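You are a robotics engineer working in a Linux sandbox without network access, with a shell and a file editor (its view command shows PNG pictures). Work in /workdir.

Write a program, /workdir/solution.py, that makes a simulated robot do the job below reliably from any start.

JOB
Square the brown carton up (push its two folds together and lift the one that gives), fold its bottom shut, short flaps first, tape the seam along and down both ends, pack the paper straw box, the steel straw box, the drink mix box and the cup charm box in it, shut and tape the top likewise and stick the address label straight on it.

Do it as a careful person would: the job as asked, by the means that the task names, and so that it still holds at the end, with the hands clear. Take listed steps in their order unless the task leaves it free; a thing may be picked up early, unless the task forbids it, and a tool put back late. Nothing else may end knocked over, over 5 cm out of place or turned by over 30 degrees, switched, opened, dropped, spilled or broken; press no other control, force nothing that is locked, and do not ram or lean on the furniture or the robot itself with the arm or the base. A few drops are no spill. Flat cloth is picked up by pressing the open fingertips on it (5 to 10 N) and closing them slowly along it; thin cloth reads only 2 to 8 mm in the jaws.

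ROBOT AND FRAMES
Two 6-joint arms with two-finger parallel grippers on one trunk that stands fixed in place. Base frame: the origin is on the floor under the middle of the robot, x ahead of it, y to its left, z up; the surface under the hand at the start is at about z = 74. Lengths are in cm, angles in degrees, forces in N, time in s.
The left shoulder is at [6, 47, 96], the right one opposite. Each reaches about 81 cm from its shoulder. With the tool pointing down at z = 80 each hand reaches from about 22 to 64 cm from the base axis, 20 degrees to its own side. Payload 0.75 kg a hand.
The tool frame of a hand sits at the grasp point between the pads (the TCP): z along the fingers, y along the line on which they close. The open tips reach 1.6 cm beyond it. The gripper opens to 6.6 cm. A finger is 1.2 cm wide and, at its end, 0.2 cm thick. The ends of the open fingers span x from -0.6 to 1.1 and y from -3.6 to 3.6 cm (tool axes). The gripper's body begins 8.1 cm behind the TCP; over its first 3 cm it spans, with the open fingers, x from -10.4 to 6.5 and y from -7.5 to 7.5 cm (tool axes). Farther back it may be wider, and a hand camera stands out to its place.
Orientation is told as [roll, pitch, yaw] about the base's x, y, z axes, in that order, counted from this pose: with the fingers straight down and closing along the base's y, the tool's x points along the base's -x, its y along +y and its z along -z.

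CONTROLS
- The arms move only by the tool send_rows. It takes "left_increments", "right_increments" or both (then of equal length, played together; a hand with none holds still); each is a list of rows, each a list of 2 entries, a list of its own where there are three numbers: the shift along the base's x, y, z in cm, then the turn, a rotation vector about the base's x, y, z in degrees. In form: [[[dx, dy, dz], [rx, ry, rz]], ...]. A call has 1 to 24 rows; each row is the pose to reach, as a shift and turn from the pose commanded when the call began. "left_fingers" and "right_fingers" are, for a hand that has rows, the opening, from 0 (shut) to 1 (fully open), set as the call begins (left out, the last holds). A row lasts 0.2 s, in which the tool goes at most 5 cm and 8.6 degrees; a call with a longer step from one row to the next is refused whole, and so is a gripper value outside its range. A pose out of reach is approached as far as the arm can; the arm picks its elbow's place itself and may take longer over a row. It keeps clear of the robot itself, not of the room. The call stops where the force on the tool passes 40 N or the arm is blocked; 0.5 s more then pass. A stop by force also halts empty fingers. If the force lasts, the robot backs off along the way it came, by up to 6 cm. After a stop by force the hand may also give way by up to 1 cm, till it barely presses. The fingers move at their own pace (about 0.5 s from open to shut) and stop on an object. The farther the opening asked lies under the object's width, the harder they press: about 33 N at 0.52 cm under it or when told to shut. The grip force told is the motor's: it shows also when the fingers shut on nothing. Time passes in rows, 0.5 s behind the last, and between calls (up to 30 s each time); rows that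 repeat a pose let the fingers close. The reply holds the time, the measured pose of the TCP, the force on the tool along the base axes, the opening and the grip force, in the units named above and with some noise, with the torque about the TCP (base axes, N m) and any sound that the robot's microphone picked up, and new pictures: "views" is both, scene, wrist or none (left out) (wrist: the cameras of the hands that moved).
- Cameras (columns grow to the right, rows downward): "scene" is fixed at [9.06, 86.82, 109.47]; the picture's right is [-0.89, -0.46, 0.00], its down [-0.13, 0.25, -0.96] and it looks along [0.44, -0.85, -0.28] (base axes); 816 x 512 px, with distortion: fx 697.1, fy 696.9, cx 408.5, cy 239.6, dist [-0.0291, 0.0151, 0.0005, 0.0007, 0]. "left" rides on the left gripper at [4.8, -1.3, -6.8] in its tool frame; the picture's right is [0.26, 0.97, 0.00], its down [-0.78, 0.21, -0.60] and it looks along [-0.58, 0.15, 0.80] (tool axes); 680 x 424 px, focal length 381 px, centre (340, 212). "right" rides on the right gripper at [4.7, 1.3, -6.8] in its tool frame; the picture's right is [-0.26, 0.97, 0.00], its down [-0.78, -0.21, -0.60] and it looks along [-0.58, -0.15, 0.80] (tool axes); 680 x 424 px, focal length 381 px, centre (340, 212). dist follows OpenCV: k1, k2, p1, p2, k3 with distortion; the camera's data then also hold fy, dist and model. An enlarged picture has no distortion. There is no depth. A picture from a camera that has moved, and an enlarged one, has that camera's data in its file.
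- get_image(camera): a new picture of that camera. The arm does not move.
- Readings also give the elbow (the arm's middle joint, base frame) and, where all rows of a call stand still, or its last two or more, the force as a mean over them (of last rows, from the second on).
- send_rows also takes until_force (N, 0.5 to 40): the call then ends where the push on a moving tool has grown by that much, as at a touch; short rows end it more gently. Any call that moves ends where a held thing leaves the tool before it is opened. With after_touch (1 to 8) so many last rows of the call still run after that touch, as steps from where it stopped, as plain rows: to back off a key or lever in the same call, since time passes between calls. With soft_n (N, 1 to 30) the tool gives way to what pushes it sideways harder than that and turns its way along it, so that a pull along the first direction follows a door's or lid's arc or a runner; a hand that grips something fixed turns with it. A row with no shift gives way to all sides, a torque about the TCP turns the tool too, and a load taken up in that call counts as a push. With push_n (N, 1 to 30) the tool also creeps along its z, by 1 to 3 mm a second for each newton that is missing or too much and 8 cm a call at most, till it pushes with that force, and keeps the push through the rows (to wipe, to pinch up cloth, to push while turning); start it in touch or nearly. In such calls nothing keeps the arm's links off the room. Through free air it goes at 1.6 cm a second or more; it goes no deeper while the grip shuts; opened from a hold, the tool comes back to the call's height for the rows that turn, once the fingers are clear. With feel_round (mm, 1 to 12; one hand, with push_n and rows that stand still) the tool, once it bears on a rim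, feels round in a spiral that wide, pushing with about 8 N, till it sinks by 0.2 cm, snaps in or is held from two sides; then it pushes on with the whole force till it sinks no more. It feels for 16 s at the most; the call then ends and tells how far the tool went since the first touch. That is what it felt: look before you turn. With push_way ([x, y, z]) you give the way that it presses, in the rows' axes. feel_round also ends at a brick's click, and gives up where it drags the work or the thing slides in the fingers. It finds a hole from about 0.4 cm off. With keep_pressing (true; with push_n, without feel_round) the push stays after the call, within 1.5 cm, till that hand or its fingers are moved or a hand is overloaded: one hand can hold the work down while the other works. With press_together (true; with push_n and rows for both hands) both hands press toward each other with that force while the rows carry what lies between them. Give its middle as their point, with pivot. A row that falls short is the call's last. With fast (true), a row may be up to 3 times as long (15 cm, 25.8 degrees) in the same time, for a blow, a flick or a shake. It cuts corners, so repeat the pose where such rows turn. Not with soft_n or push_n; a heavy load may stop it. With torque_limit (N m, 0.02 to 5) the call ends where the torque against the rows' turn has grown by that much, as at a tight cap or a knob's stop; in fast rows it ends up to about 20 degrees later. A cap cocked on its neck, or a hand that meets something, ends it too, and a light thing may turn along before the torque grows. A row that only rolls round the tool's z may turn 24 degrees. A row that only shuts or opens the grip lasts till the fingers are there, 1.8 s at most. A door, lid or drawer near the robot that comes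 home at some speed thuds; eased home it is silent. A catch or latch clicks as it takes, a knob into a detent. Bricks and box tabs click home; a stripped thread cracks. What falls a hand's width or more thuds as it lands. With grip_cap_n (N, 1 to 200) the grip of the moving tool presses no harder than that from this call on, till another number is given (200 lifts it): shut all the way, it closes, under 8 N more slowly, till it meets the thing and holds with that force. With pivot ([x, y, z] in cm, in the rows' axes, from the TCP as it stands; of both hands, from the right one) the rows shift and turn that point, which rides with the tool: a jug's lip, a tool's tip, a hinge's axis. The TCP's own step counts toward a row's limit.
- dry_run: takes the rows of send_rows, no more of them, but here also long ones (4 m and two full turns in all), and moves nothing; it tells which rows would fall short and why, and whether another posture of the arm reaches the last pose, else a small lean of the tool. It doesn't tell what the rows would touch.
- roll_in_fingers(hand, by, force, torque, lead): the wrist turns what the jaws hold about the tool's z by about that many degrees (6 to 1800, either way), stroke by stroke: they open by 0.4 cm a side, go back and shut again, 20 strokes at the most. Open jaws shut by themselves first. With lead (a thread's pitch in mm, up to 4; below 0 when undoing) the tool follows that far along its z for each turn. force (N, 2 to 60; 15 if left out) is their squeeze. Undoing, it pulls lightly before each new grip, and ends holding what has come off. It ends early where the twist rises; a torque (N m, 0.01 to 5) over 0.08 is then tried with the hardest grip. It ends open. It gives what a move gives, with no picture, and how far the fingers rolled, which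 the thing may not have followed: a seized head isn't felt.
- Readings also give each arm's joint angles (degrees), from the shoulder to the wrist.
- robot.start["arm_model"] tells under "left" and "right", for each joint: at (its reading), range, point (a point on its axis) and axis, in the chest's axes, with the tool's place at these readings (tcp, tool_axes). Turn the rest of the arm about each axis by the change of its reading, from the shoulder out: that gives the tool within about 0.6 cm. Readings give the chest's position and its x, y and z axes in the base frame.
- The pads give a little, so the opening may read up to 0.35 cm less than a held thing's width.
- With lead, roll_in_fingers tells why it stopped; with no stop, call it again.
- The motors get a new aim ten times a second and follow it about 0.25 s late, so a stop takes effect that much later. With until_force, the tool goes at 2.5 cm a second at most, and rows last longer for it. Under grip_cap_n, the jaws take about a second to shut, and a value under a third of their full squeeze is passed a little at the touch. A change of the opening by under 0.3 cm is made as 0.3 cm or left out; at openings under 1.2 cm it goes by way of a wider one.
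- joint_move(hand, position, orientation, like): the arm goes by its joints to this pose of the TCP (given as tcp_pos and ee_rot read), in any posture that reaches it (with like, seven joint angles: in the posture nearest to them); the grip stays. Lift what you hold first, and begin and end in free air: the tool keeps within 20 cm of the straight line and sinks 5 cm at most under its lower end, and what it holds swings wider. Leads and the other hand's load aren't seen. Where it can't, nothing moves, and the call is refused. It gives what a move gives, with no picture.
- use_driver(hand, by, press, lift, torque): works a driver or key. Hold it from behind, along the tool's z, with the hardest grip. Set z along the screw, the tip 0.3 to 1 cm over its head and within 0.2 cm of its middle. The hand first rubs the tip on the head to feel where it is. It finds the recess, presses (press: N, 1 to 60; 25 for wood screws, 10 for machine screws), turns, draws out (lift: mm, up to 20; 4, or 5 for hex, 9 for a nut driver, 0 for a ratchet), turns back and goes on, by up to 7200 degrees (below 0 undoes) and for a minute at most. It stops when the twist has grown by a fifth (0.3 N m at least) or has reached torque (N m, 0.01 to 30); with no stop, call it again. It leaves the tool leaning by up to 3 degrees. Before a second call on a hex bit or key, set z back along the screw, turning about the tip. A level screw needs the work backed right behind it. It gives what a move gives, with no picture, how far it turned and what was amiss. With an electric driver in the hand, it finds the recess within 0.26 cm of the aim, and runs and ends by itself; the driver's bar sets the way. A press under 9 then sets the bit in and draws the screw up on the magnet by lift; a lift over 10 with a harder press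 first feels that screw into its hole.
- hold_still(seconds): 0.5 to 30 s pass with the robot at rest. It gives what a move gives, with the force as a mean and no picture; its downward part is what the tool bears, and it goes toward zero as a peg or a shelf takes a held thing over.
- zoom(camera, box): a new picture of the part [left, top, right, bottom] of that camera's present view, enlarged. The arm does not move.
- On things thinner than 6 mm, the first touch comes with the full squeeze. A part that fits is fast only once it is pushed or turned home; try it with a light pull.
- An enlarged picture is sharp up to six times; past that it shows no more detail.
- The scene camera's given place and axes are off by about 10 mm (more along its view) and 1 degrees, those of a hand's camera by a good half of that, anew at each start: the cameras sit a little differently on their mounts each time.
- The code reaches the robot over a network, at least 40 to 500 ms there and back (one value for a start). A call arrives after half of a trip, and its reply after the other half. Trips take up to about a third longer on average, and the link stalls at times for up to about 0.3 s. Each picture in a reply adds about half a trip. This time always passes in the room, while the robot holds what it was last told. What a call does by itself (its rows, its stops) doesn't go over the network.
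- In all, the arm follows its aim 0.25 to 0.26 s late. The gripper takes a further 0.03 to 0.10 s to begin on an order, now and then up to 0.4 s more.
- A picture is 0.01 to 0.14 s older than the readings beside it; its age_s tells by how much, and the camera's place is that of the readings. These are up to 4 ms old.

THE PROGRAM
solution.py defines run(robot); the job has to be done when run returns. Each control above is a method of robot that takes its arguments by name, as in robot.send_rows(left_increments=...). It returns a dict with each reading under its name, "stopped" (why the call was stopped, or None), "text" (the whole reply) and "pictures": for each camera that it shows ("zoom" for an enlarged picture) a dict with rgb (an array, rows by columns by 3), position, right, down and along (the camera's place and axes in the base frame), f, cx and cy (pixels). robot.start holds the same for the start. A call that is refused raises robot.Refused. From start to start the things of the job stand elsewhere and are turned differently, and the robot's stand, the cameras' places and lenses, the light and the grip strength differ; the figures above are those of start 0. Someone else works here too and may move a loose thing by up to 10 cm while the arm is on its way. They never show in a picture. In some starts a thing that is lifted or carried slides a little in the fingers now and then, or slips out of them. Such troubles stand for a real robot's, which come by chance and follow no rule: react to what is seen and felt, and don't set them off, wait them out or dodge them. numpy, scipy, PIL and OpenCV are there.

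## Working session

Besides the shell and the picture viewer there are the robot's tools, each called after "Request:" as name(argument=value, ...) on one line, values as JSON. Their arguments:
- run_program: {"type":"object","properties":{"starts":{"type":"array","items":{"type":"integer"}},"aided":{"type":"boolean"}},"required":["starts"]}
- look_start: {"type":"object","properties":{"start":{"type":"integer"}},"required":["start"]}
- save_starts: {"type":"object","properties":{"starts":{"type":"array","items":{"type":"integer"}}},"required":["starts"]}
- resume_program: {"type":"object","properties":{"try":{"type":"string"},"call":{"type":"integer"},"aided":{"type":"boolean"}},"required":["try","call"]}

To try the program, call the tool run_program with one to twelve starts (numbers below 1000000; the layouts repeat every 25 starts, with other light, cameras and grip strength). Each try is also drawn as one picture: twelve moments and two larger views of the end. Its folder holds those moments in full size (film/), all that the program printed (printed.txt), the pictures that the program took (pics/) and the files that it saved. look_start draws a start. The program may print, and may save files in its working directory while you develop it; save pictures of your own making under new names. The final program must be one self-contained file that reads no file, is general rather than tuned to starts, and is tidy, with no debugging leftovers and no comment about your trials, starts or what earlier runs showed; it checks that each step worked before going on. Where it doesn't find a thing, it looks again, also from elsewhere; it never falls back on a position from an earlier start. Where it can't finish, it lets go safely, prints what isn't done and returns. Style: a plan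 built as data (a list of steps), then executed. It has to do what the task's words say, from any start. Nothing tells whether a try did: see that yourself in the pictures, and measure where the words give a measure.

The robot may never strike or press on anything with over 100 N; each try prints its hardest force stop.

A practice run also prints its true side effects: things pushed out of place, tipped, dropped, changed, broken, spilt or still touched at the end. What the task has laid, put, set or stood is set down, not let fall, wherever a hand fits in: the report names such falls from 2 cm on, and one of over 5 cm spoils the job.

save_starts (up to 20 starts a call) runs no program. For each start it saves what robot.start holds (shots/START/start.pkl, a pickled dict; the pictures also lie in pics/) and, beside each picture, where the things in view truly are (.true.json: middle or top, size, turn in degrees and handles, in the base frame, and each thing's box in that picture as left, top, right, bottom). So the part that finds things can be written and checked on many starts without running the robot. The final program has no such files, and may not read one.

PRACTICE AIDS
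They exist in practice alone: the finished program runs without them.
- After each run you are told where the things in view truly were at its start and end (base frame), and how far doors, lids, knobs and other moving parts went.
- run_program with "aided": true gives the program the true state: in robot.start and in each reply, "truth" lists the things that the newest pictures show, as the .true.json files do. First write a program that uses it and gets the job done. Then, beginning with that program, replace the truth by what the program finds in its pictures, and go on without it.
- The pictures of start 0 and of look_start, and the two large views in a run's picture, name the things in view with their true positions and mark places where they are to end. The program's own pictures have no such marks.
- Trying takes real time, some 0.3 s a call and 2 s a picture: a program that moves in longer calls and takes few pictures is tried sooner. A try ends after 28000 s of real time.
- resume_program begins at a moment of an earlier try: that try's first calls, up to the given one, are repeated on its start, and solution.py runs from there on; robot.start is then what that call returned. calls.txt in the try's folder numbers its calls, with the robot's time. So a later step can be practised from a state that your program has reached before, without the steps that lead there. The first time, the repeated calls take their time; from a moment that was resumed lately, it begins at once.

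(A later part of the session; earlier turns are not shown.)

```bash
cd /workdir && cat dev/p0_math.py dev/p1_rig.py
```

```text
import re
from functools import partial

import cv2
import numpy as np
from scipy import ndimage, optimize
from scipy.spatial.transform import Rotation

# ---------------------------------------------------------------- geometry

X, Y, Z = np.eye(3)
TABLE = 74.0
TOOL_DOWN = np.diag([-1.0, 1.0, -1.0])
HANDS = ("left", "right")


def vec(*values):
    return np.array(values, float)


def unit(v):
    return np.asarray(v, float) / np.linalg.norm(v)


def turn(axis, degrees=1.0):
    """Rotation matrix of the rotation vector axis * degrees."""
    return cv2.Rodrigues(np.radians(np.asarray(axis, float) * degrees))[0]


def turn_vector(rot):
    return Rotation.from_matrix(rot).as_rotvec(degrees=True)


def sind(degrees):
    return np.sin(np.radians(degrees))


def cosd(degrees):
    return np.cos(np.radians(degrees))


def atand(y, x):
    return np.degrees(np.arctan2(y, x))


def wrap(degrees, period=360.0):
    return (degrees + period / 2) % period - period / 2


def aim(along, camera_side):
    """Tool axes with the fingers along `along` and the hand camera toward `camera_side`."""
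    z = unit(along)
    x = unit(camera_side - z * (camera_side @ z))
    return np.column_stack([x, np.cross(z, x), z])


def lean(toward, degrees, camera_side=None):
    """Tool axes with the fingers pointing down and by some degrees toward a level direction."""
    return aim(-Z * cosd(degrees) + toward * sind(degrees), -toward if camera_side is None else camera_side)


class Pose:
    """A rigid frame; `@` chains frames or carries points into the parent frame."""

    def __init__(self, p=(0, 0, 0), r=np.eye(3)):
        self.p, self.r = np.array(p, float), np.array(r, float)

    def __matmul__(self, other):
        if isinstance(other, Pose):
            return Pose(self.p + self.r @ other.p, self.r @ other.r)
        return np.asarray(other, float) @ self.r.T + self.p

    def __add__(self, shift):
        return Pose(self.p + shift, self.r)

    def __sub__(self, shift):
        return Pose(self.p - shift, self.r)

    def inv(self):
        return Pose(-self.r.T @ self.p, self.r.T)

    def turned(self, rot, about):
        return Pose(about + rot @ (self.p - about), rot @ self.r)

    def toward(self, other, share):
        return Pose(self.p + share * (other.p - self.p), turn(turn_vector(other.r @ self.r.T), share) @ self.r)

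    def gap(self, other):
        """Distance and angle to another pose."""
        return np.linalg.norm(other.p - self.p), np.linalg.norm(turn_vector(other.r @ self.r.T))

    @property
    def yaw(self):
        return atand(self.r[1, 0], self.r[0, 0])


def level(p, yaw):
    return Pose(p, turn(Z, yaw))


# ---------------------------------------------------------------- the arms' kinematics

SHOULDER = {"left": vec(6, 47, 96), "right": vec(6, -47, 96)}
MIRROR = {"left": vec(-1, 1, 1, -1, 1, -1), "right": np.ones(6)}
UPPER_ARM, FOREARM, HAND_LENGTH = vec(5.955, 0, 30), 30.0, 19.97
WRIST_ZERO = np.array([[0.0, 0, 1], [0, 1, 0], [-1, 0, 0]])
EASY_POSTURE = vec(30, 20, 90, 0, 70, 0)
JOINT_LOW, JOINT_HIGH = vec(-175, -104, 16, -175, -105, -175), vec(175, 70, 178, 175, 126, 175)


def forward(hand, joints):
    q = joints * MIRROR[hand]
    upper = turn(Z, q[0]) @ turn(Y, q[1])
    fore = upper @ turn(Y, q[2] - 90)
    tool = fore @ turn(X, q[3]) @ turn(Y, q[4]) @ turn(X, q[5]) @ WRIST_ZERO
    return Pose(SHOULDER[hand] + upper @ UPPER_ARM + FOREARM * fore[:, 0] + HAND_LENGTH * tool[:, 2], tool)


def postures(hand, pose):
    """The two sets of joint angles, wrist bent either way, that bring the tool to a pose or nearest to it."""
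    wrist = pose.p - HAND_LENGTH * pose.r[:, 2] - SHOULDER[hand]
    upper, span = np.linalg.norm(UPPER_ARM), np.linalg.norm(wrist)
    offset = atand(UPPER_ARM[0], UPPER_ARM[2])
    bend = np.degrees(np.arccos(np.clip((span**2 - upper**2 - FOREARM**2) / (2 * upper * FOREARM), -1, 1)))
    pitch = atand(np.hypot(wrist[0], wrist[1]), wrist[2]) - atand(FOREARM * sind(bend), upper + FOREARM * cosd(bend))
    arm = [atand(wrist[1], wrist[0]), pitch - offset, bend + offset]
    m = (turn(Z, arm[0]) @ turn(Y, arm[1] + arm[2] - 90)).T @ pose.r @ WRIST_ZERO.T
    roll, nod, spin = atand(m[1, 0], -m[2, 0]), atand(np.hypot(m[1, 0], m[2, 0]), m[0, 0]), atand(m[0, 1], m[0, 2])
    return [MIRROR[hand] * vec(*arm, *wrap(w)) for w in (vec(roll, nod, spin), vec(roll + 180, -nod, spin + 180))]


def inverse(hand, pose, near):
    """The joint angles for a tool pose that are reached from `near` without flipping the wrist."""
    return near + min((wrap(q - near) for q in postures(hand, pose)), key=lambda change: np.abs(change).sum())


def joint_margin(joints):
    """Degrees left to the nearest joint's end."""
    return min((joints - JOINT_LOW).min(), (JOINT_HIGH - joints).min())


def best_posture(hand, poses, near=EASY_POSTURE):
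    """The joint angles at the first pose from which the arm follows the others best, and its least margin."""
    rated = []
    for first in postures(hand, poses[0]):
        joints, margin = first, 25.0
        for pose in poses:
            joints = inverse(hand, pose, joints)
            margin = min(margin, joint_margin(joints))
        rated.append((margin - 0.02 * np.abs(first - near).sum(), margin, first))
    _, margin, first = max(rated, key=lambda entry: entry[0])
    return first, margin


# ---------------------------------------------------------------- moving the arms

JOINT_FRICTION = vec(0.23, 0.68, 0.46, 0.18, 0.14, 0.39)  # degrees by which each joint trails its aim
JOINT_SAG = np.array([[0, 0.026, 0.024, 0, 0, 0],  # degrees per cm of lever: of the wrist,
                      [0, 0, 0.01, 0.014, 0.02, 0],  # of the hand's length
                      [0, 0, 0, 0, 0.28, 0.35]])  # and of the tool's x axis
JOINT_GIVE = vec(0.21, 0.21, 0.21, 1.0, 1.0, 1.0)  # degrees per N m
FULL_GAP = 6.6
TIP = 1.6  # the fingertips reach this far beyond the TCP
HAND_OUTLINE = np.array([[0, 3.6, TIP], [0, -3.6, TIP], [6.5, 0, -7], [-10.5, 0, -11], [0, 7.5, -8], [0, -7.5, -8],
                         [0, 0, -24]])


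class Trouble(Exception):
    """A step has not worked."""


def sag(hand, joints):
    """The angles by which the aims have to lead for the arm to bear its own weight."""
    def heights(q):
        pose = forward(hand, q)
        return vec(pose.p[2] - HAND_LENGTH * pose.r[2, 2], HAND_LENGTH * pose.r[2, 2], pose.r[2, 0])

    levers = (np.array([heights(joints + step) for step in np.eye(6)]) - heights(joints)) / np.radians(1)
    return (JOINT_SAG * levers.T).sum(axis=0)


def give(hand, joints, point, force):
    """The angles by which the joints yield to a force on a point of the tool."""
    def place(q):
        return forward(hand, q) @ point

    levers = (np.array([place(joints + step) for step in np.eye(6)]) - place(joints)) / np.radians(1) / 100
    return JOINT_GIVE * (levers @ force)


def at_tip(point, axes):
    """The tool pose that has its fingertips at `point`."""
    return Pose(point - TIP * axes[:, 2], axes)


class Push(Pose):
    """A tool pose in which a point of the tool presses with a force."""

    def __init__(self, pose, force, point=TIP * Z):
        super().__init__(pose.p, pose.r)
        self.force, self.point = np.array(force, float), point


def between(a, b, share):
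    """The goal part way from one goal to another."""
    pushes = [goal for goal in (a, b) if isinstance(goal, Push)]
    if not pushes:
        return a.toward(b, share)
    first, last = (getattr(goal, "force", np.zeros(3)) for goal in (a, b))
    return Push(a.toward(b, share), first + share * (last - first), pushes[-1].point)


def sweep(hand, joints, hold, first, last, rows=16):
    """Tool poses that carry a held thing's middle along a straight line while the wrist joints turn evenly."""
    start, end = inverse(hand, first @ hold, joints), inverse(hand, last @ hold, EASY_POSTURE)
    poses = []
    for share in np.linspace(0, 1, rows + 1):
        q, wanted = start + share * (end - start), first.p + share * (last.p - first.p)
        q[:3] = optimize.least_squares(lambda arm: forward(hand, vec(*arm, *q[3:])) @ hold.inv().p - wanted, q[:3]).x
        poses.append(forward(hand, q))
    return poses


def read_pose(reply, hand):
    rot = Rotation.from_euler("xyz", reply[hand + "_ee_rot"], degrees=True).as_matrix()
    return Pose(reply[hand + "_tcp_pos"], rot @ TOOL_DOWN)


def camera_pose(picture):
    axes = np.column_stack([picture["right"], picture["down"], picture["along"]])
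    return Pose(picture["position"], Rotation.from_matrix(axes).as_matrix())


class Arm:
    """Where one hand truly is and is meant to be, and the command that brings the soft joints there."""

    def __init__(self, name, start):
        self.name = name
        self.error = np.zeros(6)  # true joint angles less the read ones
        self.mount = read_pose(start, name).inv() @ camera_pose(start["pictures"][name])
        self.mount_error = Pose()
        self.load = None  # the point of the tool at which a held thing weighs, and its weight
        self.outline = HAND_OUTLINE
        self.read(start)
        self.stand()
        self.sent = Pose(forward(name, self.joints + sag(name, self.joints)).p, TOOL_DOWN)

    def read(self, reply):
        name = self.name
        self.read_joints = inverse(name, read_pose(reply, name), np.delete(reply[name + "_joint angles"], 2))
        self.gap = reply[name + "_finger_gap"]

    @property
    def pose(self):
        return forward(self.name, self.read_joints + self.error)

    def stand(self):
        """Take the present pose as the goal, as the robot does after a stop."""
        self.joints, self.goal = self.read_joints + self.error, self.pose
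        self.lag, self.trim, self.lead = np.zeros(6), np.zeros(6), np.zeros(6)
        self.sent = forward(self.name, self.read_joints)

    def calibrate(self, numbers):
        self.joints = self.joints + numbers[6:] - self.error
        self.mount_error, self.error = Pose(numbers[:3], turn(numbers[3:6])), numbers[6:]
        self.goal = forward(self.name, self.joints)

    def command_for(self, goal):
        joints = inverse(self.name, goal, self.joints)
        self.lag = np.clip(self.lag + 3 * (joints - self.joints), -JOINT_FRICTION, JOINT_FRICTION)
        self.joints, self.goal = joints, goal
        self.lead = self.lag + self.trim + sag(self.name, joints)
        if self.load:
            self.lead -= give(self.name, joints, self.load[0], -Z * self.load[1])
        if isinstance(goal, Push):
            self.lead += give(self.name, joints, goal.point, goal.force)
        return forward(self.name, np.clip(joints - self.error + self.lead, JOINT_LOW + 1, JOINT_HIGH - 1))


class Rig:
    """The two arms, moved by poses."""

    def __init__(self, robot):
        self.robot = robot
        self.arms = {hand: Arm(hand, robot.start) for hand in HANDS}
        self.left, self.right = self.arms["left"], self.arms["right"]
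        self.ceiling = TABLE + 10  # the hands travel above this height
        self.heard = ""

    def note(self, reply):
        for hand, arm in self.arms.items():
            if hand + "_tcp_pos" in reply:
                arm.read(reply)
        self.heard += "".join(line for line in reply["text"].splitlines() if line.startswith("heard"))
        return reply

    def play(self, paths, gaps=None, **options):
        """Send lists of goal poses, one for each row. Returns why the call was stopped, or None."""
        commands = self.within_row_limits({h: [self.arms[h].command_for(g) for g in path] for h, path in paths.items()})
        fingers = {h + "_fingers": float(np.clip(g / FULL_GAP, 0, 1)) for h, g in (gaps or {}).items()}
        for first in range(0, max(map(len, commands.values())), 22):
            rows = {}
            for hand, poses in commands.items():
                arm, part = self.arms[hand], poses[first:first + 22]
                rows[hand + "_increments"] = [
                    [(c.p - arm.sent.p).tolist(), turn_vector(c.r @ arm.sent.r.T).tolist()] for c in part]
                arm.sent = part[-1]
            reply = self.note(self.robot.send_rows(**rows, **fingers, **options))
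            for hand in commands:
                arm = self.arms[hand]
                if reply["stopped"]:
                    arm.stand()
                elif re.search(rf"{hand} hand out of reach.*\b{len(part)}\b", reply["text"]):
                    arm.sent = forward(hand, arm.read_joints + arm.lead)
            if reply["stopped"]:
                return reply["stopped"]
        return None

    def within_row_limits(self, commands):
        """Split rows that are too long."""
        out = {h: [self.arms[h].sent] for h in commands}
        for row in zip(*commands.values()):
            last = {h: out[h][-1] for h in commands}
            parts = 1 + int(max(np.max(last[h].gap(c) / vec(4.8, 8.0)) for h, c in zip(commands, row)))
            for hand, pose in zip(commands, row):
                out[hand] += [last[hand].toward(pose, (k + 1) / parts) for k in range(parts)]
        return {h: poses[1:] for h, poses in out.items()}

    def move(self, left=None, right=None, step=4.0, spin=7.0, rest=0, gaps=None, **options):
        """Go straight to a pose, or through a list of them; `step` cm and `spin` degrees a row at most."""
        ways = {h: w if isinstance(w, list) else [w] for h, w in zip(HANDS, (left, right)) if w is not None}
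        for hand in gaps or {}:
            ways.setdefault(hand, [self.arms[hand].goal])
        paths = {h: [self.arms[h].goal] for h in ways}
        for leg in range(max(map(len, ways.values()))):
            ends = {h: (paths[h][-1], w[min(leg, len(w) - 1)]) for h, w in ways.items()}
            rows = 1 + int(max(np.max(a.gap(b) / vec(step, spin)) for a, b in ends.values()) - 1e-6)
            rise = max(np.linalg.norm(getattr(b, "force", 0) - getattr(a, "force", 0)) for a, b in ends.values())
            rows = max(rows, int(rise / 4))
            for hand, (a, b) in ends.items():
                paths[hand] += [between(a, b, (k + 1) / rows) for k in range(rows)]
        stopped = self.play({h: p[1:] + p[-1:] * rest for h, p in paths.items()}, gaps, **options)
        if stopped and "until_force" not in options:
            raise Trouble(f"a move was stopped: {stopped}")
        return stopped

    def travel(self, left=None, right=None, gaps=None):
        """Go joint by joint, above the ceiling, to a pose or to the first of a list in a posture that suits all."""
        ways = {}
        for hand, goal in zip(HANDS, (left, right)):
            if goal is not None:
                arm = self.arms[hand]
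                joints = best_posture(hand, goal if isinstance(goal, list) else [goal], arm.joints)[0]
                if joints[4] * arm.joints[4] < 150:
                    self.flip_wrist(arm, joints)
                ways[hand], arm.trim = (arm.joints, joints), np.zeros(6)
        rows = 1 + int(max(np.abs(b - a).max() for a, b in ways.values()) / 6)
        paths = {}
        for hand, (a, b) in ways.items():
            poses = [forward(hand, a + (b - a) * k / rows) for k in range(rows + 1)]
            paths[hand] = [self.lifted(self.arms[hand], pose) for pose in poses] + poses[-1:]
        self.move(**paths, spin=7.7, rest=1, gaps=gaps)

    def lifted(self, arm, pose, spare=0.0):
        return pose + Z * max(0, self.ceiling + spare - (pose @ arm.outline)[:, 2].min())

    def flip_wrist(self, arm, joints):
        """Rows cannot be trusted to lead through the straight wrist, so the arm goes by its joints."""
        self.move(**{arm.name: self.lifted(arm, arm.goal, 5)})
        goal = self.lifted(arm, forward(arm.name, joints), 5)
        arm.joints, arm.lag, arm.trim = inverse(arm.name, goal, joints), np.zeros(6), np.zeros(6)
        arm.sent = arm.command_for(goal)
        angles = Rotation.from_matrix(arm.sent.r @ TOOL_DOWN).as_euler("xyz", degrees=True)
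        reply = self.note(self.robot.joint_move(hand=arm.name, position=arm.sent.p.tolist(), orientation=angles.tolist(),
                                                like=np.insert(arm.joints, 2, 0).tolist()))
        if reply["stopped"]:
            arm.stand()
            raise Trouble(f"the {arm.name} arm was stopped on its way")

    def settle(self, *hands, within=0.15, tries=2):
        """In free air: trim the commands until the hands stand where they are meant to."""
        for _ in range(tries):
            off = [self.arms[h] for h in hands if np.any(self.arms[h].pose.gap(self.arms[h].goal) > vec(within, 0.8))]
            if not off:
                break
            for arm in off:
                miss = np.clip(arm.joints - arm.read_joints - arm.error, -2, 2)
                arm.trim, arm.lag = arm.trim + 0.8 * miss, np.clip(arm.lag + 1.5 * miss, -JOINT_FRICTION, JOINT_FRICTION)
            self.move(**{arm.name: arm.goal for arm in off}, rest=1)

    def grip(self, rows=4, **gaps):
        options = {k: gaps.pop(k) for k in list(gaps) if k not in HANDS}
        self.move(gaps=gaps, rest=rows - 1, **options)
```

```bash
cd /workdir && cat dev/p2_sight.py dev/p3_things.py
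```

```text
# ---------------------------------------------------------------- fitting block models to pictures

# Hue (degrees in the plane of log colour ratios), its tolerance, and the least strength of each colour.
COLOURS = {"card": (52, 19, 0.19), "orange": (50, 20, 0.42), "red": (3, 18, 0.35), "blue": (-120, 24, 0.28),
           "purple": (-58, 22, 0.12)}
OVER_PRINT = cv2.getStructuringElement(cv2.MORPH_ELLIPSE, (31, 31))  # bridges the printing on a box
CORNERS = np.array([[a, b, c] for a in (-1, 1) for b in (-1, 1) for c in (-1, 1)], float)
EDGES = [(i, j) for i in range(8) for j in range(i) if np.abs(CORNERS[i] - CORNERS[j]).sum() == 2]


class Block:
    """A box-shaped part of a model, given by two opposite corners in a frame. Colour None only hides things."""

    def __init__(self, frame, low, high, colour):
        low, high = vec(*low), vec(*high)
        self.pose, self.half, self.colour = frame @ Pose((low + high) / 2), np.abs(high - low) / 2, colour


def cast(blocks, origin, rays):
    """For each ray: the index of the block that it meets first (or -1), how far along, and the normal there."""
    first, depth, normal = np.full(len(rays), -1), np.full(len(rays), np.inf), np.zeros((len(rays), 3))
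    for index, block in enumerate(blocks):
        start, way = (origin - block.pose.p) @ block.pose.r, rays @ block.pose.r + 1e-12
        entries, exits = np.sort([(-block.half - start) / way, (block.half - start) / way], axis=0)
        near = entries.max(axis=1)
        met = (near < exits.min(axis=1)) & (near > 0) & (near < depth)
        first[met], depth[met], normal[met] = index, near[met], block.pose.r.T[entries.argmax(axis=1)[met]]
    return first, depth, normal


def ramp(value, low, high):
    return np.clip((value - low) / (high - low), 0, 1).astype(np.float32)


def sample(image, pixels, outside=0.0):
    flat = pixels.reshape(-1, pixels.shape[-2], 2).astype(np.float32)
    return cv2.remap(image, flat, None, cv2.INTER_LINEAR, borderValue=outside).reshape(pixels.shape[:-1])


class Camera:
    """A pinhole camera."""

    def __init__(self, pose, focus, centre):
        self.pose, self.focus, self.centre = pose, focus, centre

    def project(self, points):
        local = (points - self.pose.p) @ self.pose.r
        return self.centre + self.focus * local[..., :2] / np.maximum(local[..., 2:], 0.5)

    def rays(self, pixels):
        return np.column_stack([(pixels - self.centre) / self.focus, np.ones(len(pixels))]) @ self.pose.r.T


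class View:
    """A picture of a hand's camera."""

    def __init__(self, rgb, camera, white=None):
        self.rgb, self.camera = rgb, camera
        log = np.log(cv2.GaussianBlur(self.rgb.astype(np.float32), (0, 0), 1.0) + 8)
        self.light = log.mean(axis=2)
        chroma = log[..., 0] - log[..., 1] + 1j * (log[..., 1] - log[..., 2])
        if white is None:
            grey = chroma[(np.abs(chroma) < 0.25) & (self.light > np.percentile(self.light, 40))]
            white = np.median(grey.real) + 1j * np.median(grey.imag) if grey.size else 0
        self.white = white
        self.strength, self.hue = np.abs(chroma - white), np.angle(chroma - white, deg=True)
        self.bright = np.percentile(self.light, 85)
        dark = (self.light < self.bright - 0.75) & (self.strength < 0.33)
        self.clear = 1 - cv2.morphologyEx(dark.astype(np.float32), cv2.MORPH_OPEN, np.ones((7, 7)))
        self.shares = {}

    def share(self, colour):
        """How much each pixel looks like a colour, from 0 to 1."""
        if colour == "white" and colour not in self.shares:
            paper = cv2.morphologyEx(self.light, cv2.MORPH_CLOSE, np.ones((9, 9)))
            table = np.median(self.light[self.clear > 0])
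            self.shares[colour] = ramp(paper, table + 0.05, table + 0.22) * ramp(self.strength, 0.3, 0.2)
        if colour not in self.shares:
            hue, tolerance, least = COLOURS[colour]
            share = (ramp(self.strength, 0.6 * least, 1.4 * least)
                     * ramp(np.abs(wrap(self.hue - hue)), 1.3 * tolerance, 0.8 * tolerance))
            if colour != "card":
                solid = cv2.morphologyEx(share * self.clear, cv2.MORPH_OPEN, np.ones((3, 3)))
                share = np.maximum(share, cv2.morphologyEx(solid, cv2.MORPH_CLOSE, OVER_PRINT))
            self.shares[colour] = share
        return self.shares[colour]

    def usable(self, colour):
        """Dark patches are taken for the robot and left out, except round the label, which lies on a dark feeder."""
        return np.ones_like(self.clear) if colour == "white" else self.clear

    def slide_score(self, blocks, about, moves):
        """How well the coloured blocks match the picture after each (dx, dy, turn about `about`)."""
        outline = self.camera.project(np.vstack([b.pose @ (CORNERS * b.half) for b in blocks if b.colour]))
        low, high = np.maximum(outline.min(axis=0), -200) - 20, np.minimum(outline.max(axis=0), 900) + 20
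        if np.any(high <= low):
            return np.zeros(len(moves))
        cell = max(3.0, np.sqrt(np.prod(high - low) / 900))
        grid = np.stack(np.meshgrid(*(np.arange(a, b, cell) for a, b in zip(low, high))), axis=-1)
        rays = self.camera.rays(grid.reshape(-1, 2))
        first, depth, _ = cast(blocks, self.camera.pose.p, rays)
        colours = np.array([b.colour or "" for b in blocks] + [""])[first].reshape(grid.shape[:2])
        score, total = np.zeros(len(moves)), 1e-6
        spin = np.exp(1j * np.radians(moves[:, 2:]))
        for colour in set(colours.ravel()) - {""}:
            away, nearest = ndimage.distance_transform_edt(colours != colour, return_indices=True)
            used = (away <= 2).ravel() & ((first < 0) | (colours != "").ravel())
            reach = depth.reshape(away.shape)[tuple(nearest)].ravel()
            points = self.camera.pose.p + rays[used] * reach[used, None]
            flat = ((points[:, 0] - about[0]) + 1j * (points[:, 1] - about[1])) * spin
            moved = np.stack(np.broadcast_arrays(flat.real + about[0] + moves[:, :1], flat.imag + about[1] + moves[:, 1:2],
                                                 points[:, 2]), axis=-1)
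            evidence = cv2.blur((2 * self.share(colour) - 1) * self.usable(colour), (int(cell), int(cell)))
            inside = away.ravel()[used] == 0
            weights = np.where(inside, 1.0, -min(1.0, 0.6 * inside.sum() / max(1, (~inside).sum())))
            score += sample(evidence, self.camera.project(moved)) @ weights
            total += used.sum()
        return score / total

    def edge_matches(self, blocks, camera, reach):
        """Points on the model's visible edges, and the places across the edge where the picture shows them."""
        owner, local, along = [], [], []
        usable = self.usable(blocks[0].colour)
        for index, block in enumerate(blocks):
            for i, j in EDGES if block.colour else ():
                a, b = CORNERS[i] * block.half, CORNERS[j] * block.half
                count = int(np.linalg.norm(b - a) / 0.8)
                owner += [index] * count
                local += [(a + (b - a) * (k + 0.5) / count) / block.half for k in range(count)]
                along += [block.pose.r @ unit(b - a)] * count
        owner, local, along = np.array(owner), np.array(local), np.array(along)
        points = block_points(blocks, owner, local)
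        pixels = camera.project(points)
        tangent = camera.project(points + 0.2 * along) - pixels
        length = np.linalg.norm(tangent, axis=1)
        across = tangent[:, ::-1] * vec(1, -1) / (length[:, None] + 1e-9)
        distance = (points - camera.pose.p) @ camera.pose.r[:, 2]
        sides = [cast(blocks, camera.pose.p, camera.rays(pixels + side * across)) for side in (-1.2, 1.2)]
        (one, near_one, face_one), (two, near_two, face_two) = sides
        names = np.array([b.colour or "hidden" for b in blocks] + [""])
        bent = ((np.abs((face_one * face_two).sum(axis=1)) < 0.8) | (names[one] != names[two])
                | (np.maximum(near_one, near_two) > distance + 2))
        seen = ((np.minimum(near_one, near_two) > distance - 0.6) & ((one == owner) | (two == owner)) & bent
                & (length > 0.3) & (distance > 4) & (names[one] != "hidden") & (names[two] != "hidden")
                & (sample(usable, pixels[None])[0] > 0.5))
        if not seen.any():
            return owner[:0], local[:0], pixels[:0], across[:0], np.zeros(0), 0
        owner, local, pixels, across, one, two = (a[seen] for a in (owner, local, pixels, across, one, two))
        offsets = np.arange(-reach - 3, reach + 4)
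        lines = pixels[:, None] + offsets[:, None] * across[:, None]

        def step(profile):
            return (profile[:, 4:-2] + profile[:, 5:-1] - profile[:, 1:-5] - profile[:, 2:-4]) / 2

        shade = np.tanh(np.abs(step(sample(self.light, lines))) / 0.3)
        sign = (names[two] == names[owner]).astype(float) - (names[one] == names[owner])
        response = shade * np.where(sign == 0, 0.6, 0.25)[:, None]
        for colour in set(names[owner]):
            mine = names[owner] == colour
            change = step(sample(self.share(colour), lines[mine]))
            response[mine] += np.where(sign[mine, None] == 0, -np.abs(change), sign[mine, None] * change)
        response *= ndimage.minimum_filter1d(sample(usable, lines), 7)[:, 3:-3]
        best = (response * np.exp(-0.5 * (offsets[3:-3] / reach) ** 2)).argmax(axis=1).clip(1, 2 * reach - 1)
        before, peak, after = (response[np.arange(len(best)), best + k] for k in (-1, 0, 1))
        found = best - reach + np.clip((after - before) / (2 * np.maximum(2 * peak - before - after, 1e-3)), -1, 1)
        return owner, local, pixels + found[:, None] * across, across, ramp(peak, 0.08, 0.7), np.abs(sign)


def block_points(blocks, owner, local):
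    places, axes = np.array([b.pose.p for b in blocks]), np.array([b.pose.r * b.half for b in blocks])
    return places[owner] + np.einsum("nij,nj->ni", axes[owner], local)


def fit_edges(views, build, guess, spread, start=None, reaches=(14, 10, 7, 5, 4, 3)):
    """Fit numbers to pictures. build(numbers) gives each view's camera pose and blocks.

    Returns the numbers, their uncertainty, and the share of the visible outline that the pictures bear out.
    """
    numbers = guess if start is None else start
    for reach in reaches:
        matches = [view.edge_matches(blocks, camera, reach) for view, (camera, blocks) in zip(views, build(numbers))]

        def misses(values):
            return np.concatenate([((camera.project(block_points(blocks, m[0], m[1])) - m[2]) * m[3]).sum(axis=1)
                                   for (camera, blocks), m in zip(build(values), matches)])

        miss, trust = misses(numbers), np.concatenate([m[4] for m in matches])
        slopes = np.column_stack([(misses(numbers + nudge) - miss) / 0.01 for nudge in np.diag(0.01 * spread)])
        change = np.zeros(len(guess))
        for scale in reach * vec(0.6, 0.4, 0.3, 0.3):
            weight = trust / (1 + ((miss + slopes @ change) / scale) ** 2) ** 2 / 6
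            stiffness = slopes.T @ (slopes * weight[:, None]) + np.eye(len(guess))
            change = -np.linalg.solve(stiffness, slopes.T @ (weight * miss) + (numbers - guess) / spread)
        numbers = numbers + change * spread
    outline = np.concatenate([m[5] * np.ones(len(m[4])) for m in matches])
    support = (outline * trust * (np.abs(miss + slopes @ change) < 2)).sum() / (outline.sum() + 4)
    return numbers, spread * np.sqrt(np.diag(np.linalg.inv(stiffness))), support


def slide(views, blocks, pose, reach, swing):
    """The pose on the table, within a reach and a turn of the given one, at which the blocks match best."""
    pitch = max(0.6, reach / 10)
    shifts = pitch * np.arange(-round(reach / pitch), round(reach / pitch) + 1)
    turns = np.linspace(-swing, swing, 2 * int(np.ceil(swing / 6)) + 1)
    moves = np.stack(np.meshgrid(shifts, shifts, turns), axis=-1).reshape(-1, 3)
    score = sum(view.slide_score(blocks, pose.p, moves) for view in views)
    return slid(pose, moves[np.argmax(score - 1e-4 * np.abs(moves).sum(axis=1))])


def slid(pose, move):
    return pose.turned(turn(Z, move[2]), pose.p) + vec(move[0], move[1], 0)


def place(views, blocks_at, pose, reach=3.0, swing=8.0, shape=(), leeway=()):
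    """Find a thing on the table. blocks_at(pose, *shape) is its model; its shape numbers are fitted too."""
    if reach > 6:
        pose = slide(views, blocks_at(pose, *shape), pose, reach, swing)
        reach, swing = 2.0, max(6.0, swing / 2)
    if reach:
        pose = slide(views, blocks_at(pose, *shape), pose, reach, swing)

    def build(numbers):
        blocks = blocks_at(slid(pose, numbers), *numbers[3:])
        return [(view.camera, blocks) for view in views]

    numbers, _, support = fit_edges(views, build, vec(0, 0, 0, *shape), vec(1.5, 1.5, 6, *leeway), reaches=(10, 7, 5, 3, 3))
    return slid(pose, numbers), numbers[3:], support


# ---------------------------------------------------------------- the carton

LENGTH, WIDTH, HEIGHT, FLAP, BOARD = 21.0, 14.0, 9.6, 7.0, 0.36
WALLS = ("front", "left", "back", "right")
LONG, SHORT = ("front", "back"), ("left", "right")
ENDS = {"bottom": -1, "top": 1}


class Carton:
    """The carton's own frame: x toward its left wall, y toward its back wall, z from its bottom to its top.

    `opening` is the angle between the front and the end walls (0 flat, 90 square); flaps count from
    0 (in line with the wall) to 90 (shut).
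    """

    def __init__(self, pose, opening=90.0, flaps=None):
        self.pose, self.opening = pose, opening
        self.flaps = dict(flaps or {(wall, end): 0.0 for wall in WALLS for end in ENDS})

    def wall(self, name):
        """A frame in the middle of the wall's board: x along the wall, y inward, z toward the top."""
        across = vec(-cosd(self.opening), sind(self.opening), 0)
        middle, along = {"front": (-WIDTH / 2 * across, X), "left": (LENGTH / 2 * X, across),
                         "back": (WIDTH / 2 * across, -X), "right": (-LENGTH / 2 * X, -across)}[name]
        inward = np.cross(Z, along)
        return self.pose @ Pose(middle - inward * BOARD / 2, np.column_stack([along, inward, Z]))

    def flap(self, wall, end, angle=None):
        """A frame in the middle of the flap's crease: x along it, y to the inner face, z to the free edge."""
        sign = ENDS[end]
        crease = Pose(Z * sign * (HEIGHT / 2 - (BOARD if wall in SHORT else 0)), np.diag([sign, 1, sign]))
        return self.wall(wall) @ crease @ Pose(r=turn(X, -(self.flaps[wall, end] if angle is None else angle)))

    def blocks(self):
        parts = []
        for name in WALLS:
            wall, half = self.wall(name), (LENGTH if name in LONG else WIDTH) / 2
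            parts.append(Block(wall, (-half, -BOARD / 2, -HEIGHT / 2), (half, BOARD / 2, HEIGHT / 2), "card"))
            half -= BOARD
            parts += [Block(self.flap(name, end), (-half, -BOARD / 2, 0), (half, BOARD / 2, FLAP), "card") for end in ENDS]
        return parts

    def moved(self, pose):
        return Carton(pose, self.opening, self.flaps)

    def opened(self, opening):
        """The same carton at another opening, its front wall where it was."""
        shift = vec(cosd(self.opening) - cosd(opening), sind(opening) - sind(self.opening), 0) * WIDTH / 2
        return Carton(self.pose @ Pose(shift), opening, self.flaps)

    def bent(self, flaps):
        return Carton(self.pose, self.opening, {**self.flaps, **flaps})

    def upright(self):
        """For a standing carton: the level frame in its middle with x away from the robot and y along the seam."""
        return level(self.pose.p, wrap(self.pose.yaw - 90, 180))

    def sides(self):
        """For a standing carton: the walls on the robot's left and right, the near one and the far one."""
        return SHORT[::int(np.sign(self.pose.r[1, 0]))] + LONG[::int(np.sign(self.pose.r[0, 1]))]

    def footing(self):
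        """For a carton that lies on its front wall: the level frame on the table under that wall's middle."""
        return level((*self.wall("front").p[:2], TABLE), self.pose.yaw - 90)


def fit_carton(views, known, reach, swing, loose):
    """Fit the carton to pictures. `loose` tells by how much "opening" or any flap may differ from the known."""
    def model(pose, *angles):
        flaps = dict(zip(loose, angles))
        return known.moved(pose).opened(flaps.pop("opening", known.opening)).bent(flaps)

    def blocks(*numbers):
        return model(*numbers).blocks()

    def likeness(angles):
        trusts = [view.edge_matches(blocks(pose, *angles), view.camera, 4)[4] for view in views]
        return (np.concatenate(trusts) - 0.3).sum()

    pose, angles = known.pose, np.array([known.flaps.get(part, known.opening) for part in loose], float)
    pose, _, support = place(views, lambda at: blocks(at, *angles), pose, reach, swing)
    for index, leeway in enumerate(loose.values()):
        if leeway > 10:
            angles = max((angles + np.eye(len(loose))[index] * d for d in np.arange(-leeway, leeway + 1, 5)), key=likeness)
    pose, angles, support = place(views, blocks, pose, 0, 0, angles, np.minimum(list(loose.values()), 8))
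    return model(pose, *angles), support


def flat_carton(pose):
    """The folded carton whose middle lies at a level pose, its top flaps toward that pose's x."""
    return Carton(pose @ Pose((0, 0, 0.6), np.column_stack([Y, Z, X])), 2.0)


# ---------------------------------------------------------------- the tape gun, the goods and the label

GUN_ROLL, GUN_ROLLER, GUN_NOSE = vec(3.76, 1.09, 0), vec(14.05, -4.9, 0.2), vec(14.5, -5, -2.9)
GUN_REST, GUN_WEIGHT, ROLLER_RADIUS = 2.9, 4.9, 1.25
GOODS = {"steel straw box": (vec(16, 4, 2.4), "blue"), "paper straw box": (vec(16, 4, 3.2), "red"),
         "drink mix box": (vec(7, 4.5, 3.6), "orange"), "cup charm box": (vec(6, 4.5, 3), "purple")}
TRAY_FLOOR = TABLE + 0.4
LABEL, FEEDER_TOP = vec(11.4, 7.6, 0.02), TABLE + 7.5


def disc(frame, radius, low, high, colour):
    half = radius * vec(cosd(15), sind(15)) * 1.01
    return [Block(frame @ level((0, 0, 0), a), (*-half, low), (*half, high), colour) for a in range(0, 180, 30)]


def gun_blocks(pose):
    """The gun lies on its side: x from the handle to the nose, y from the roller to the tape roll."""
    axle = pose @ Pose(GUN_ROLL)
    handle = Block(pose, (-15.05, -2.7, -1.6), (-2.1, -0.68, 1.6), "red")
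    return [handle] + disc(axle, 5.42, -2.15, 2.65, "card") + disc(axle, 3.8, -2.25, 2.75, "red")


def goods_blocks(name, pose):
    size, colour = GOODS[name]
    return [Block(pose, -size / 2, size / 2, colour)]


def label_blocks(pose):
    return [Block(pose, -LABEL / 2, LABEL / 2, "white")]
```

```bash
cd /workdir && cat dev/p4_eyes.py dev/p5_job.py dev/devlib.py
```

```text
# ---------------------------------------------------------------- looking

PARK = {"left": Pose((30, 46, 108), TOOL_DOWN), "right": Pose((30, -46, 108), TOOL_DOWN)}
SIDE = {"left": 1, "right": -1}
OTHER = {"left": "right", "right": "left"}


def heading_of(direction):
    return atand(direction[1], direction[0])


def in_reach(hand, pose):
    """Whether the arm can stand there with room to spare, clear of the trunk."""
    wrist = pose @ vec(0, 0, -HAND_LENGTH)
    return np.linalg.norm(wrist - SHOULDER[hand]) < 58 and wrist[0] > 21


class Eyes:
    """Takes pictures with the hands' cameras and calibrates the arms by them."""

    def __init__(self, rig):
        self.rig, self.white = rig, {}

    def shoot(self, hand):
        arm, picture = self.rig.arms[hand], self.rig.robot.get_image(camera=hand)["pictures"][hand]
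        joints = inverse(hand, camera_pose(picture) @ arm.mount.inv(), arm.read_joints)
        pose = forward(hand, joints + arm.error) @ arm.mount @ arm.mount_error
        view = View(picture["rgb"], Camera(pose, picture["f"], vec(picture["cx"], picture["cy"]) - 0.5), self.white.get(hand))
        view.hand, view.joints = hand, joints
        self.white[hand] = view.white
        return view

    def viewpoints(self, hand, target, heading, dip, distance):
        """Tool poses, with their joint angles, from which the camera sees the target between the open fingers."""
        along = vec(cosd(heading) * cosd(dip), sind(heading) * cosd(dip), -sind(dip))
        for roll in range(0, 360, 20):
            axes = aim(along, vec(-sind(heading), cosd(heading), 0)) @ turn(Z, roll) @ turn(X, -6)
            pose = Pose(target - distance * along, axes) @ self.rig.arms[hand].mount.inv()
            if in_reach(hand, pose):
                for joints in postures(hand, pose):
                    if joint_margin(joints) > 12 and abs(joints[4]) > 25:
                        yield pose, joints

    def look(self, hand, target, heading, dip, distance):
        """A picture from the given side and steepness, or from the nearest to them that the arm can reach."""
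        arm = self.rig.arms[hand]
        easy = heading_of(target - SHOULDER[hand])
        for share in np.linspace(0, 1, 6):
            towards = heading + share * wrap(easy - heading)
            choice = [(np.abs(joints - arm.joints).max() + 200 * (joints[4] < 0), pose) for pose, joints
                      in self.viewpoints(hand, target, towards, dip + share * (50 - dip), distance)
                      if (pose @ HAND_OUTLINE)[:, 2].min() > TABLE + 9]
            if choice:
                self.rig.travel(**{hand: min(choice, key=lambda entry: entry[0])[1]}, gaps={hand: FULL_GAP})
                return self.shoot(hand)
        raise Trouble(f"the {hand} hand cannot get to look there")

    def spread_viewpoints(self, hand, target, count):
        """Viewpoints whose wrist angles differ as much as possible."""
        pool = [(pose, joints) for heading in range(-150, 180, 30) for dip, distance in ((42, 44), (58, 38), (78, 41))
                for pose, joints in self.viewpoints(hand, target, heading, dip, distance)
                if joints[4] > 0 and np.abs(joints[3:]).max() < 125 and pose.p[0] < 58 and pose.p[2] > TABLE + 21
                and (pose @ HAND_OUTLINE)[:, 2].min() > TABLE + 17]
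        angles = np.array([joints * vec(1.5, 1.5, 1.5, 1, 1.5, 0.7) for _, joints in pool])
        picked = [np.argmax(angles[:, 5])]
        while len(picked) < count:
            picked.append(np.argmax(np.linalg.norm(angles[:, None] - angles[picked], axis=2).min(axis=1)))
        return [pool[k][0] for k in sorted(picked, key=lambda k: angles[k, 5])]

    def calibrate(self, pose):
        """Find each arm's joint and camera errors from many views of the flat carton that lies near a pose."""
        views = []
        for hand in HANDS:
            for viewpoint in self.spread_viewpoints(hand, pose.p, 7):
                self.rig.travel(**{hand: viewpoint})
                views.append(self.shoot(hand))
            self.rig.travel(**{hand: PARK[hand]})

        def cameras(numbers):
            errors = dict(zip(HANDS, numbers[:24].reshape(2, 12)))
            for view in views:
                error = errors[view.hand]
                eye = forward(view.hand, view.joints + error[6:]) @ self.rig.arms[view.hand].mount
                yield Camera(eye @ Pose(error[:3], turn(error[3:6])), view.camera.focus, view.camera.centre)

        def build(numbers):
            blocks = flat_carton(slid(pose, numbers[24:])).blocks()
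            return [(camera, blocks) for camera in cameras(numbers)]

        marks = vec((8, 12, 1), (-8, 12, 1), (8, -12, 1), (-8, -12, 1))
        seen = [view.camera.project(slide([view], flat_carton(pose).blocks(), pose, 6, 8) @ marks) for view in views]
        spread = vec(*[0.4, 0.4, 0.8, 0.35, 0.35, 0.35, 1, 1, 1, 2.5, 2.5, 2.5] * 2, 4, 4, 6)

        def misses(numbers):
            points = slid(pose, numbers[24:]) @ marks
            pixels = [camera.project(points) - wanted for camera, wanted in zip(cameras(numbers), seen)]
            return np.concatenate([np.ravel(pixels) / 8, numbers / spread])

        rough = optimize.least_squares(misses, np.zeros(27), loss="soft_l1", x_scale=spread, max_nfev=12).x
        numbers, doubt, support = fit_edges(views, build, np.zeros(27), spread, rough, (20, 14, 10, 7, 5, 3, 3))
        dbg('cal', numbers=numbers, doubt=doubt, support=support, views=views, built=build(numbers))  # DEV
        if support < 0.75:
            raise Trouble("the pictures of the flat carton do not agree")
        for hand, error in zip(HANDS, numbers[:24].reshape(2, 12)):
            self.rig.arms[hand].calibrate(error)
        return slid(pose, numbers[24:])


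# ---------------------------------------------------------------- keeping track of the things

class Bench:
    """What is known of the things on the table, and how it is found out."""

    def __init__(self, robot):
        self.rig = Rig(robot)
        self.eyes = Eyes(self.rig)
        self.carton = self.gun = self.gun_home = self.label = None
        self.goods = {}

    def search(self, what, hand, blocks_at, pose, sights, reach, swing, least=0.6):
        """Look for a thing from one (heading, dip, distance) after another until it is found."""
        for sight in sights:
            view = self.eyes.look(hand, pose.p, *sight)
            found, _, support = place([view], blocks_at, pose, reach, swing)
            dbg(what, pose=found, support=support, views=[view], built=[(view.camera, blocks_at(found))])  # DEV
            if support > least:
                return found
        raise Trouble(f"the {what} was not found")

    def calibrate(self):
        self.rig.travel(**PARK, gaps=dict(left=FULL_GAP, right=FULL_GAP))
        sights = [(-50, 62, 50), (-70, 55, 52), (-30, 55, 52)]
        rough = self.search("flat carton", "left", lambda pose: flat_carton(pose).blocks(), level((46, -7, TABLE), 0),
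                            sights, 20, 36, least=0.25)
        self.carton = flat_carton(self.eyes.calibrate(rough))

    def survey(self):
        middle = self.carton.pose.p
        self.find_label(level((middle[0] + 9, middle[1] - 24, FEEDER_TOP), 0))
        self.find_gun(level((self.label.p[0] - 9, self.label.p[1] - 17, TABLE + GUN_REST), 0))
        self.gun_home = self.gun
        self.rig.travel(right=PARK["right"])
        for name, (size, _) in GOODS.items():
            self.goods[name] = level((middle[0], middle[1] + 40, TRAY_FLOOR + size[2] / 2), 0)
        self.find_goods(list(GOODS))
        self.rig.travel(left=PARK["left"])

    def find_label(self, near):
        sights = [(20, 70, 36), (0, 55, 34), (50, 60, 38)]
        self.label = self.search("label", "right", label_blocks, near, sights, 14, 30)

    def find_gun(self, near):
        sights = [(0, 78, 38), (-30, 60, 38), (30, 60, 42)]
        self.gun = self.search("tape gun", "right", gun_blocks, near, sights, 14, 36)

    def find_goods(self, names):
        """Find boxes near where they were last seen; a box that glare or a finger hides gets another look."""
        missing = list(names)
        for sight in [(0, 72, 36), (-45, 58, 36), (45, 58, 36), (0, 50, 40)]:
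            view = self.eyes.look("left", np.mean([self.goods[name].p for name in missing], axis=0), *sight)
            for name in list(missing):
                pose, _, support = place([view], partial(goods_blocks, name), self.goods[name], 18, 36)
                dbg(name, pose=pose, support=support, views=[view], built=[(view.camera, goods_blocks(name, pose))])  # DEV
                if support > 0.55:
                    self.goods[name] = pose
                    missing.remove(name)
            if not missing:
                return
        raise Trouble(f"the {missing[0]} was not found")

    def set_carton(self, carton):
        self.carton = carton
        self.rig.ceiling = max(FEEDER_TOP, *((b.pose @ (CORNERS * b.half))[:, 2].max() for b in carton.blocks())) + 2.5

    def find_carton(self, loose=None, hands=HANDS):
        """Look at the carton from both sides, and from elsewhere while the pictures leave doubt."""
        best, views = (None, 0), []
        for heading, dip in [(55, 52), (30, 62), (80, 45)]:
            for hand in hands:
                views.append(self.eyes.look(hand, self.carton.pose.p, -SIDE[hand] * heading, dip, 48))
            for reach, swing in [(3, 8), (12, 30)]:
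                best = max(best, fit_carton(views, self.carton, reach, swing, loose or {}), key=lambda fit: fit[1])
                dbg('carton', carton=best[0], support=best[1], views=views, built=[(v.camera, best[0].blocks()) for v in views])  # DEV
                if best[1] > 0.7:
                    return self.set_carton(best[0])
        if best[1] < 0.5:
            raise Trouble("the carton was not found")
        self.set_carton(best[0])

    def carton_is_there(self, *hands):
        """A glance from where the hands stand. If the carton has been moved, it is looked for anew."""
        views, before = [self.eyes.shoot(hand) for hand in hands], self.carton.pose
        carton, support = fit_carton(views, self.carton, 0, 0, {})
        dbg('glance', carton=carton, support=support, views=views, built=[(v.camera, carton.blocks()) for v in views])  # DEV
        if support > 0.55 and np.all(before.gap(carton.pose) < vec(1, 4)):
            return True
        self.find_carton()
        return False

    def approach(self, standoffs, gaps):
        """Bring the hands to the poses that standoffs() gives for the carton, which may be moved meanwhile."""
        for attempt in range(3):
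            before, goals = self.carton.pose, standoffs()
            self.rig.travel(**goals, gaps={hand: FULL_GAP for hand in goals})
            if self.carton_is_there(*goals):
                break
            if np.all(before.gap(self.carton.pose) < vec(1, 4)):
                self.rig.travel(**standoffs())
                break
        else:
            raise Trouble("the carton does not stay where it is")
        self.rig.grip(rows=2, **gaps)

import pickle, base64, sys, time, io, traceback
np.set_printoptions(precision=2, suppress=True, linewidth=200)
DEV={'truth':{},'n':0,'pics':0}
def T(o): return {t['name'].replace('brown carton ',''):t for t in o.get('truth',[])}
class Tap:
    def __init__(s,robot,n=0): s.r=robot; DEV['n']=n; s.start=robot.start; s.Refused=robot.Refused; DEV['truth'].update(T(robot.start)); DEV['scene']=DEV.get('scene') or {k:v for k,v in robot.start.get('pictures',{}).get('scene',{}).items() if k!='rgb'}; DEV['robot']=s
    def __getattr__(s,name):
        f=getattr(s.r,name)
        def call(**kw):
            DEV['n']+=1; o=f(**kw); DEV['last']=o
            if o.get('truth'): DEV['truth'].update(T(o)); DEV['seen']=o
            for l in o['text'].split('\n'):
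                if name in('send_rows','hold_still','joint_move') and not l.startswith(('time','left_','right_','chest','stops so')) and 'joints allow' not in l and not l.startswith('heard: rip'): print(f"   >> #{DEV['n']}",l[:200])
            return o
        return call
def zoom_at(P,size):
    p=DEV['scene']; d=np.array(P,float)-p['position']; z=d@p['along']; u,v=p['cx']+p['f']*(d@p['right'])/z,p['cy']+p['f']*(d@p['down'])/z; H,W=512,816
    r=min(size/2*p['f']/z,W/2-1); rh=r*H/W; u=np.clip(u,r,W-r); v=np.clip(v,rh,H-rh)
    return DEV['robot'].zoom(camera='scene',box=[int(u-r),int(v-rh),int(u+r),int(v+rh)])
def st(b,tag='',hands=HANDS):
    s=f"{tag} #{DEV['n']}"
    for h in hands:
        a=b.arms[h]; s+=f" | {h[0]} p={a.pose.p.round(1)} e={(a.pose.p-a.goal.p).round(1)} er={np.round(turn_vector(a.pose.r@a.goal.r.T),0)} g={a.gap} m={joint_margin(a.joints):.0f}"
    print(s)
def ck(job,name):
    r=job.rig.robot; job.rig.robot=None; f=io.BytesIO()
    class P(pickle.Pickler):
        def persistent_id(s,o):
            if isinstance(o,type) and globals().get(o.__name__) is o and o.__module__==__name__: return o.__name__
    P(f).dump((job,DEV['scene'])); pickle.dump((DEV['n'],None,f.getvalue()),open(f'ck_{name}.pkl','wb')); job.rig.robot=r
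RESUME=None
def begin(robot):
    if RESUME is None: return Job(Tap(robot))
    n,_,s=pickle.loads(base64.b64decode(RESUME))
    class U(pickle.Unpickler):
        def persistent_load(s,n): return globals()[n]
    job,DEV['scene']=U(io.BytesIO(s)).load(); job.rig.robot=Tap(robot,n); job.rig.note(robot.start); return job
def overlay(view,camera,blocks,text=''):
    im=cv2.resize(view.rgb,None,fx=1.5,fy=1.5); im[cv2.resize(view.clear,None,fx=1.5,fy=1.5)<.5]//=2
    m=view.edge_matches(blocks,camera,3)
    if len(m[0]):
        for p,t,s in zip(camera.project(block_points(blocks,m[0],m[1])),m[4],m[5]):
            cv2.circle(im,(int(1.5*p[0]+.75),int(1.5*p[1]+.75)),2,(255,0,0) if t<.2 else (0,255,0) if s else (0,255,255),-1)
    cv2.putText(im,text,(6,28),0,.9,(255,255,0),2); return im
def gun_true(t,near,ty=None):
    c=np.array(t['centre']); h=np.array(t['handles'][0])
    def f(w):
        R=turn(w)@near.r; tl=np.degrees(np.arccos(np.clip(R[2,2],-1,1)))
        return np.r_[(c+R@vec(-9.35,-1.83,0.05)-h)/.05,(tl-t['tilt'])/.4,wrap(atand(R[1,0],R[0,0])-t['yaw'])*np.hypot(R[0,0],R[1,0])/.5*(abs(R[2,0])<.9),w/100,(0 if ty is None else (R[:,2]@ty)/.03)]
    return Pose(c,turn(optimize.least_squares(f,np.zeros(3)+.01).x)@near.r)
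def carton_true(t,prior):
    fl=dict(prior.flaps); th=prior.opening
    for w in WALLS:
        for e in ENDS:
            if f'{w} {e} flap' in t: fl[w,e]=t[f'{w} {e} flap']['now']
    for w in ('left','right','back'):
        if f'{w} wall' in t: th=t[f'{w} wall']['now'] if w!='back' else 180-t[f'{w} wall']['now']
    def mk(x): return Carton(Pose(prior.pose.p+x[:3],turn(x[3:6])@prior.pose.r),th,fl)
    def f(x):
        c=mk(x); r=[x*1e-3]
        if 'brown carton' in t: r.append(c.wall('front').p-t['brown carton']['centre'])
        for w in WALLS:
            if f'{w} wall' in t: r.append(c.wall(w).p-t[f'{w} wall']['centre'])
            for e in ENDS:
                d=t.get(f'{w} {e} flap')
                if d: F=c.flap(w,e); r+=[F.p-d['pivot'],F@vec(0,0,3.5)-d['centre']]
        return np.concatenate(r)
    s=optimize.least_squares(f,np.zeros(6)); c=mk(s.x); c.err=np.abs(s.fun).max(); return c
def cs(c):
    return f"p={c.pose.p.round(1)} yaw={c.pose.yaw:.0f} ez={c.pose.r[2,2]:.2f} o={c.opening:.0f} "+' '.join(e[0]+'='+','.join(str(round(c.flaps[w,e])) for w in WALLS) for e in ENDS if any(abs(c.flaps[w,e])>2 for w in WALLS))
def see(prior,tag='',size=55):
    t=T(zoom_at(prior.pose.p,size))
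    if t: c=carton_true(t,prior); print('  true',tag,f"#{DEV['n']}",cs(c)); return c
NAMES={'label':'address label','tape gun':'red tape gun'}
def dbg(tag,views=(),built=(),pose=None,carton=None,support=0,**kw):
    s=f"{tag} #{DEV['n']} sup={support:.2f}"
    if pose is not None:
        s+=f" p={pose.p.round(1)} yaw={pose.yaw:.1f}"; t=DEV['truth'].get(NAMES.get(tag,tag))
        if t: s+=f"  err={(pose.p-t['centre']).round(1)} {wrap(pose.yaw-t['yaw'],90):.1f}"
    if carton is not None:
        s+=' '+cs(carton)
        if DEV.get('seen') and DEV['seen'] is DEV['last']:
            c=carton_true(T(DEV['seen']),carton); s+=f" ERR={(carton.pose.p-c.pose.p).round(1)}{turn_vector(carton.pose.r@c.pose.r.T).round(0)} o{carton.opening-c.opening:.0f} "+' '.join(f'{k[0][0]}{k[1][0]}{carton.flaps[k]-v:.0f}' for k,v in c.flaps.items() if abs(carton.flaps[k]-v)>4)
    if 'numbers' in kw: n=kw.pop('numbers'); d=kw.pop('doubt'); s+=f"\n  L{n[:12].round(1)} R{n[12:24].round(1)}\n  doubt {d[[0,1,2,6,7,8,9,10]]} {d[[12,13,14,18,19,20,21,22]]}"
    if not (DEV.get('quiet') and support>DEV['quiet'] and tag!='carton'): print(s,*[f'{k}={v}' for k,v in kw.items()])
    if views and tag!='cal': pickle.dump(([(cv2.imencode('.png',v.rgb)[1],v.camera.pose.p,v.camera.pose.r,v.white) for v in views],DEV['truth'],T(DEV.get('seen',{}))),open(f"v{DEV['n']:04d}_{tag.split()[0]}.pkl",'wb'))
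    for v,b in zip(views,built):
        DEV['pics']+=1; cv2.imwrite(f"v{DEV['n']:04d}_{DEV['pics']:03d}_{tag.split()[0]}.jpg",overlay(v,*b,f"#{DEV['n']} {tag} {support:.2f}")[:,:,::-1])
def ik(h,p): q,m=best_posture(h,p if isinstance(p,list) else [p]); return q.round(),round(m)
def steps(j,*names):
    for n in names:
        n=n if isinstance(n,tuple) else (n,); print('==',*n)
        try: getattr(j,n[0])(*n[1:])
        except Trouble as e: print('TROUBLE',e); see(j.carton,'end'); return False
        ck(j,'_'.join(map(str,n)).replace(' ',''))
    return True
```

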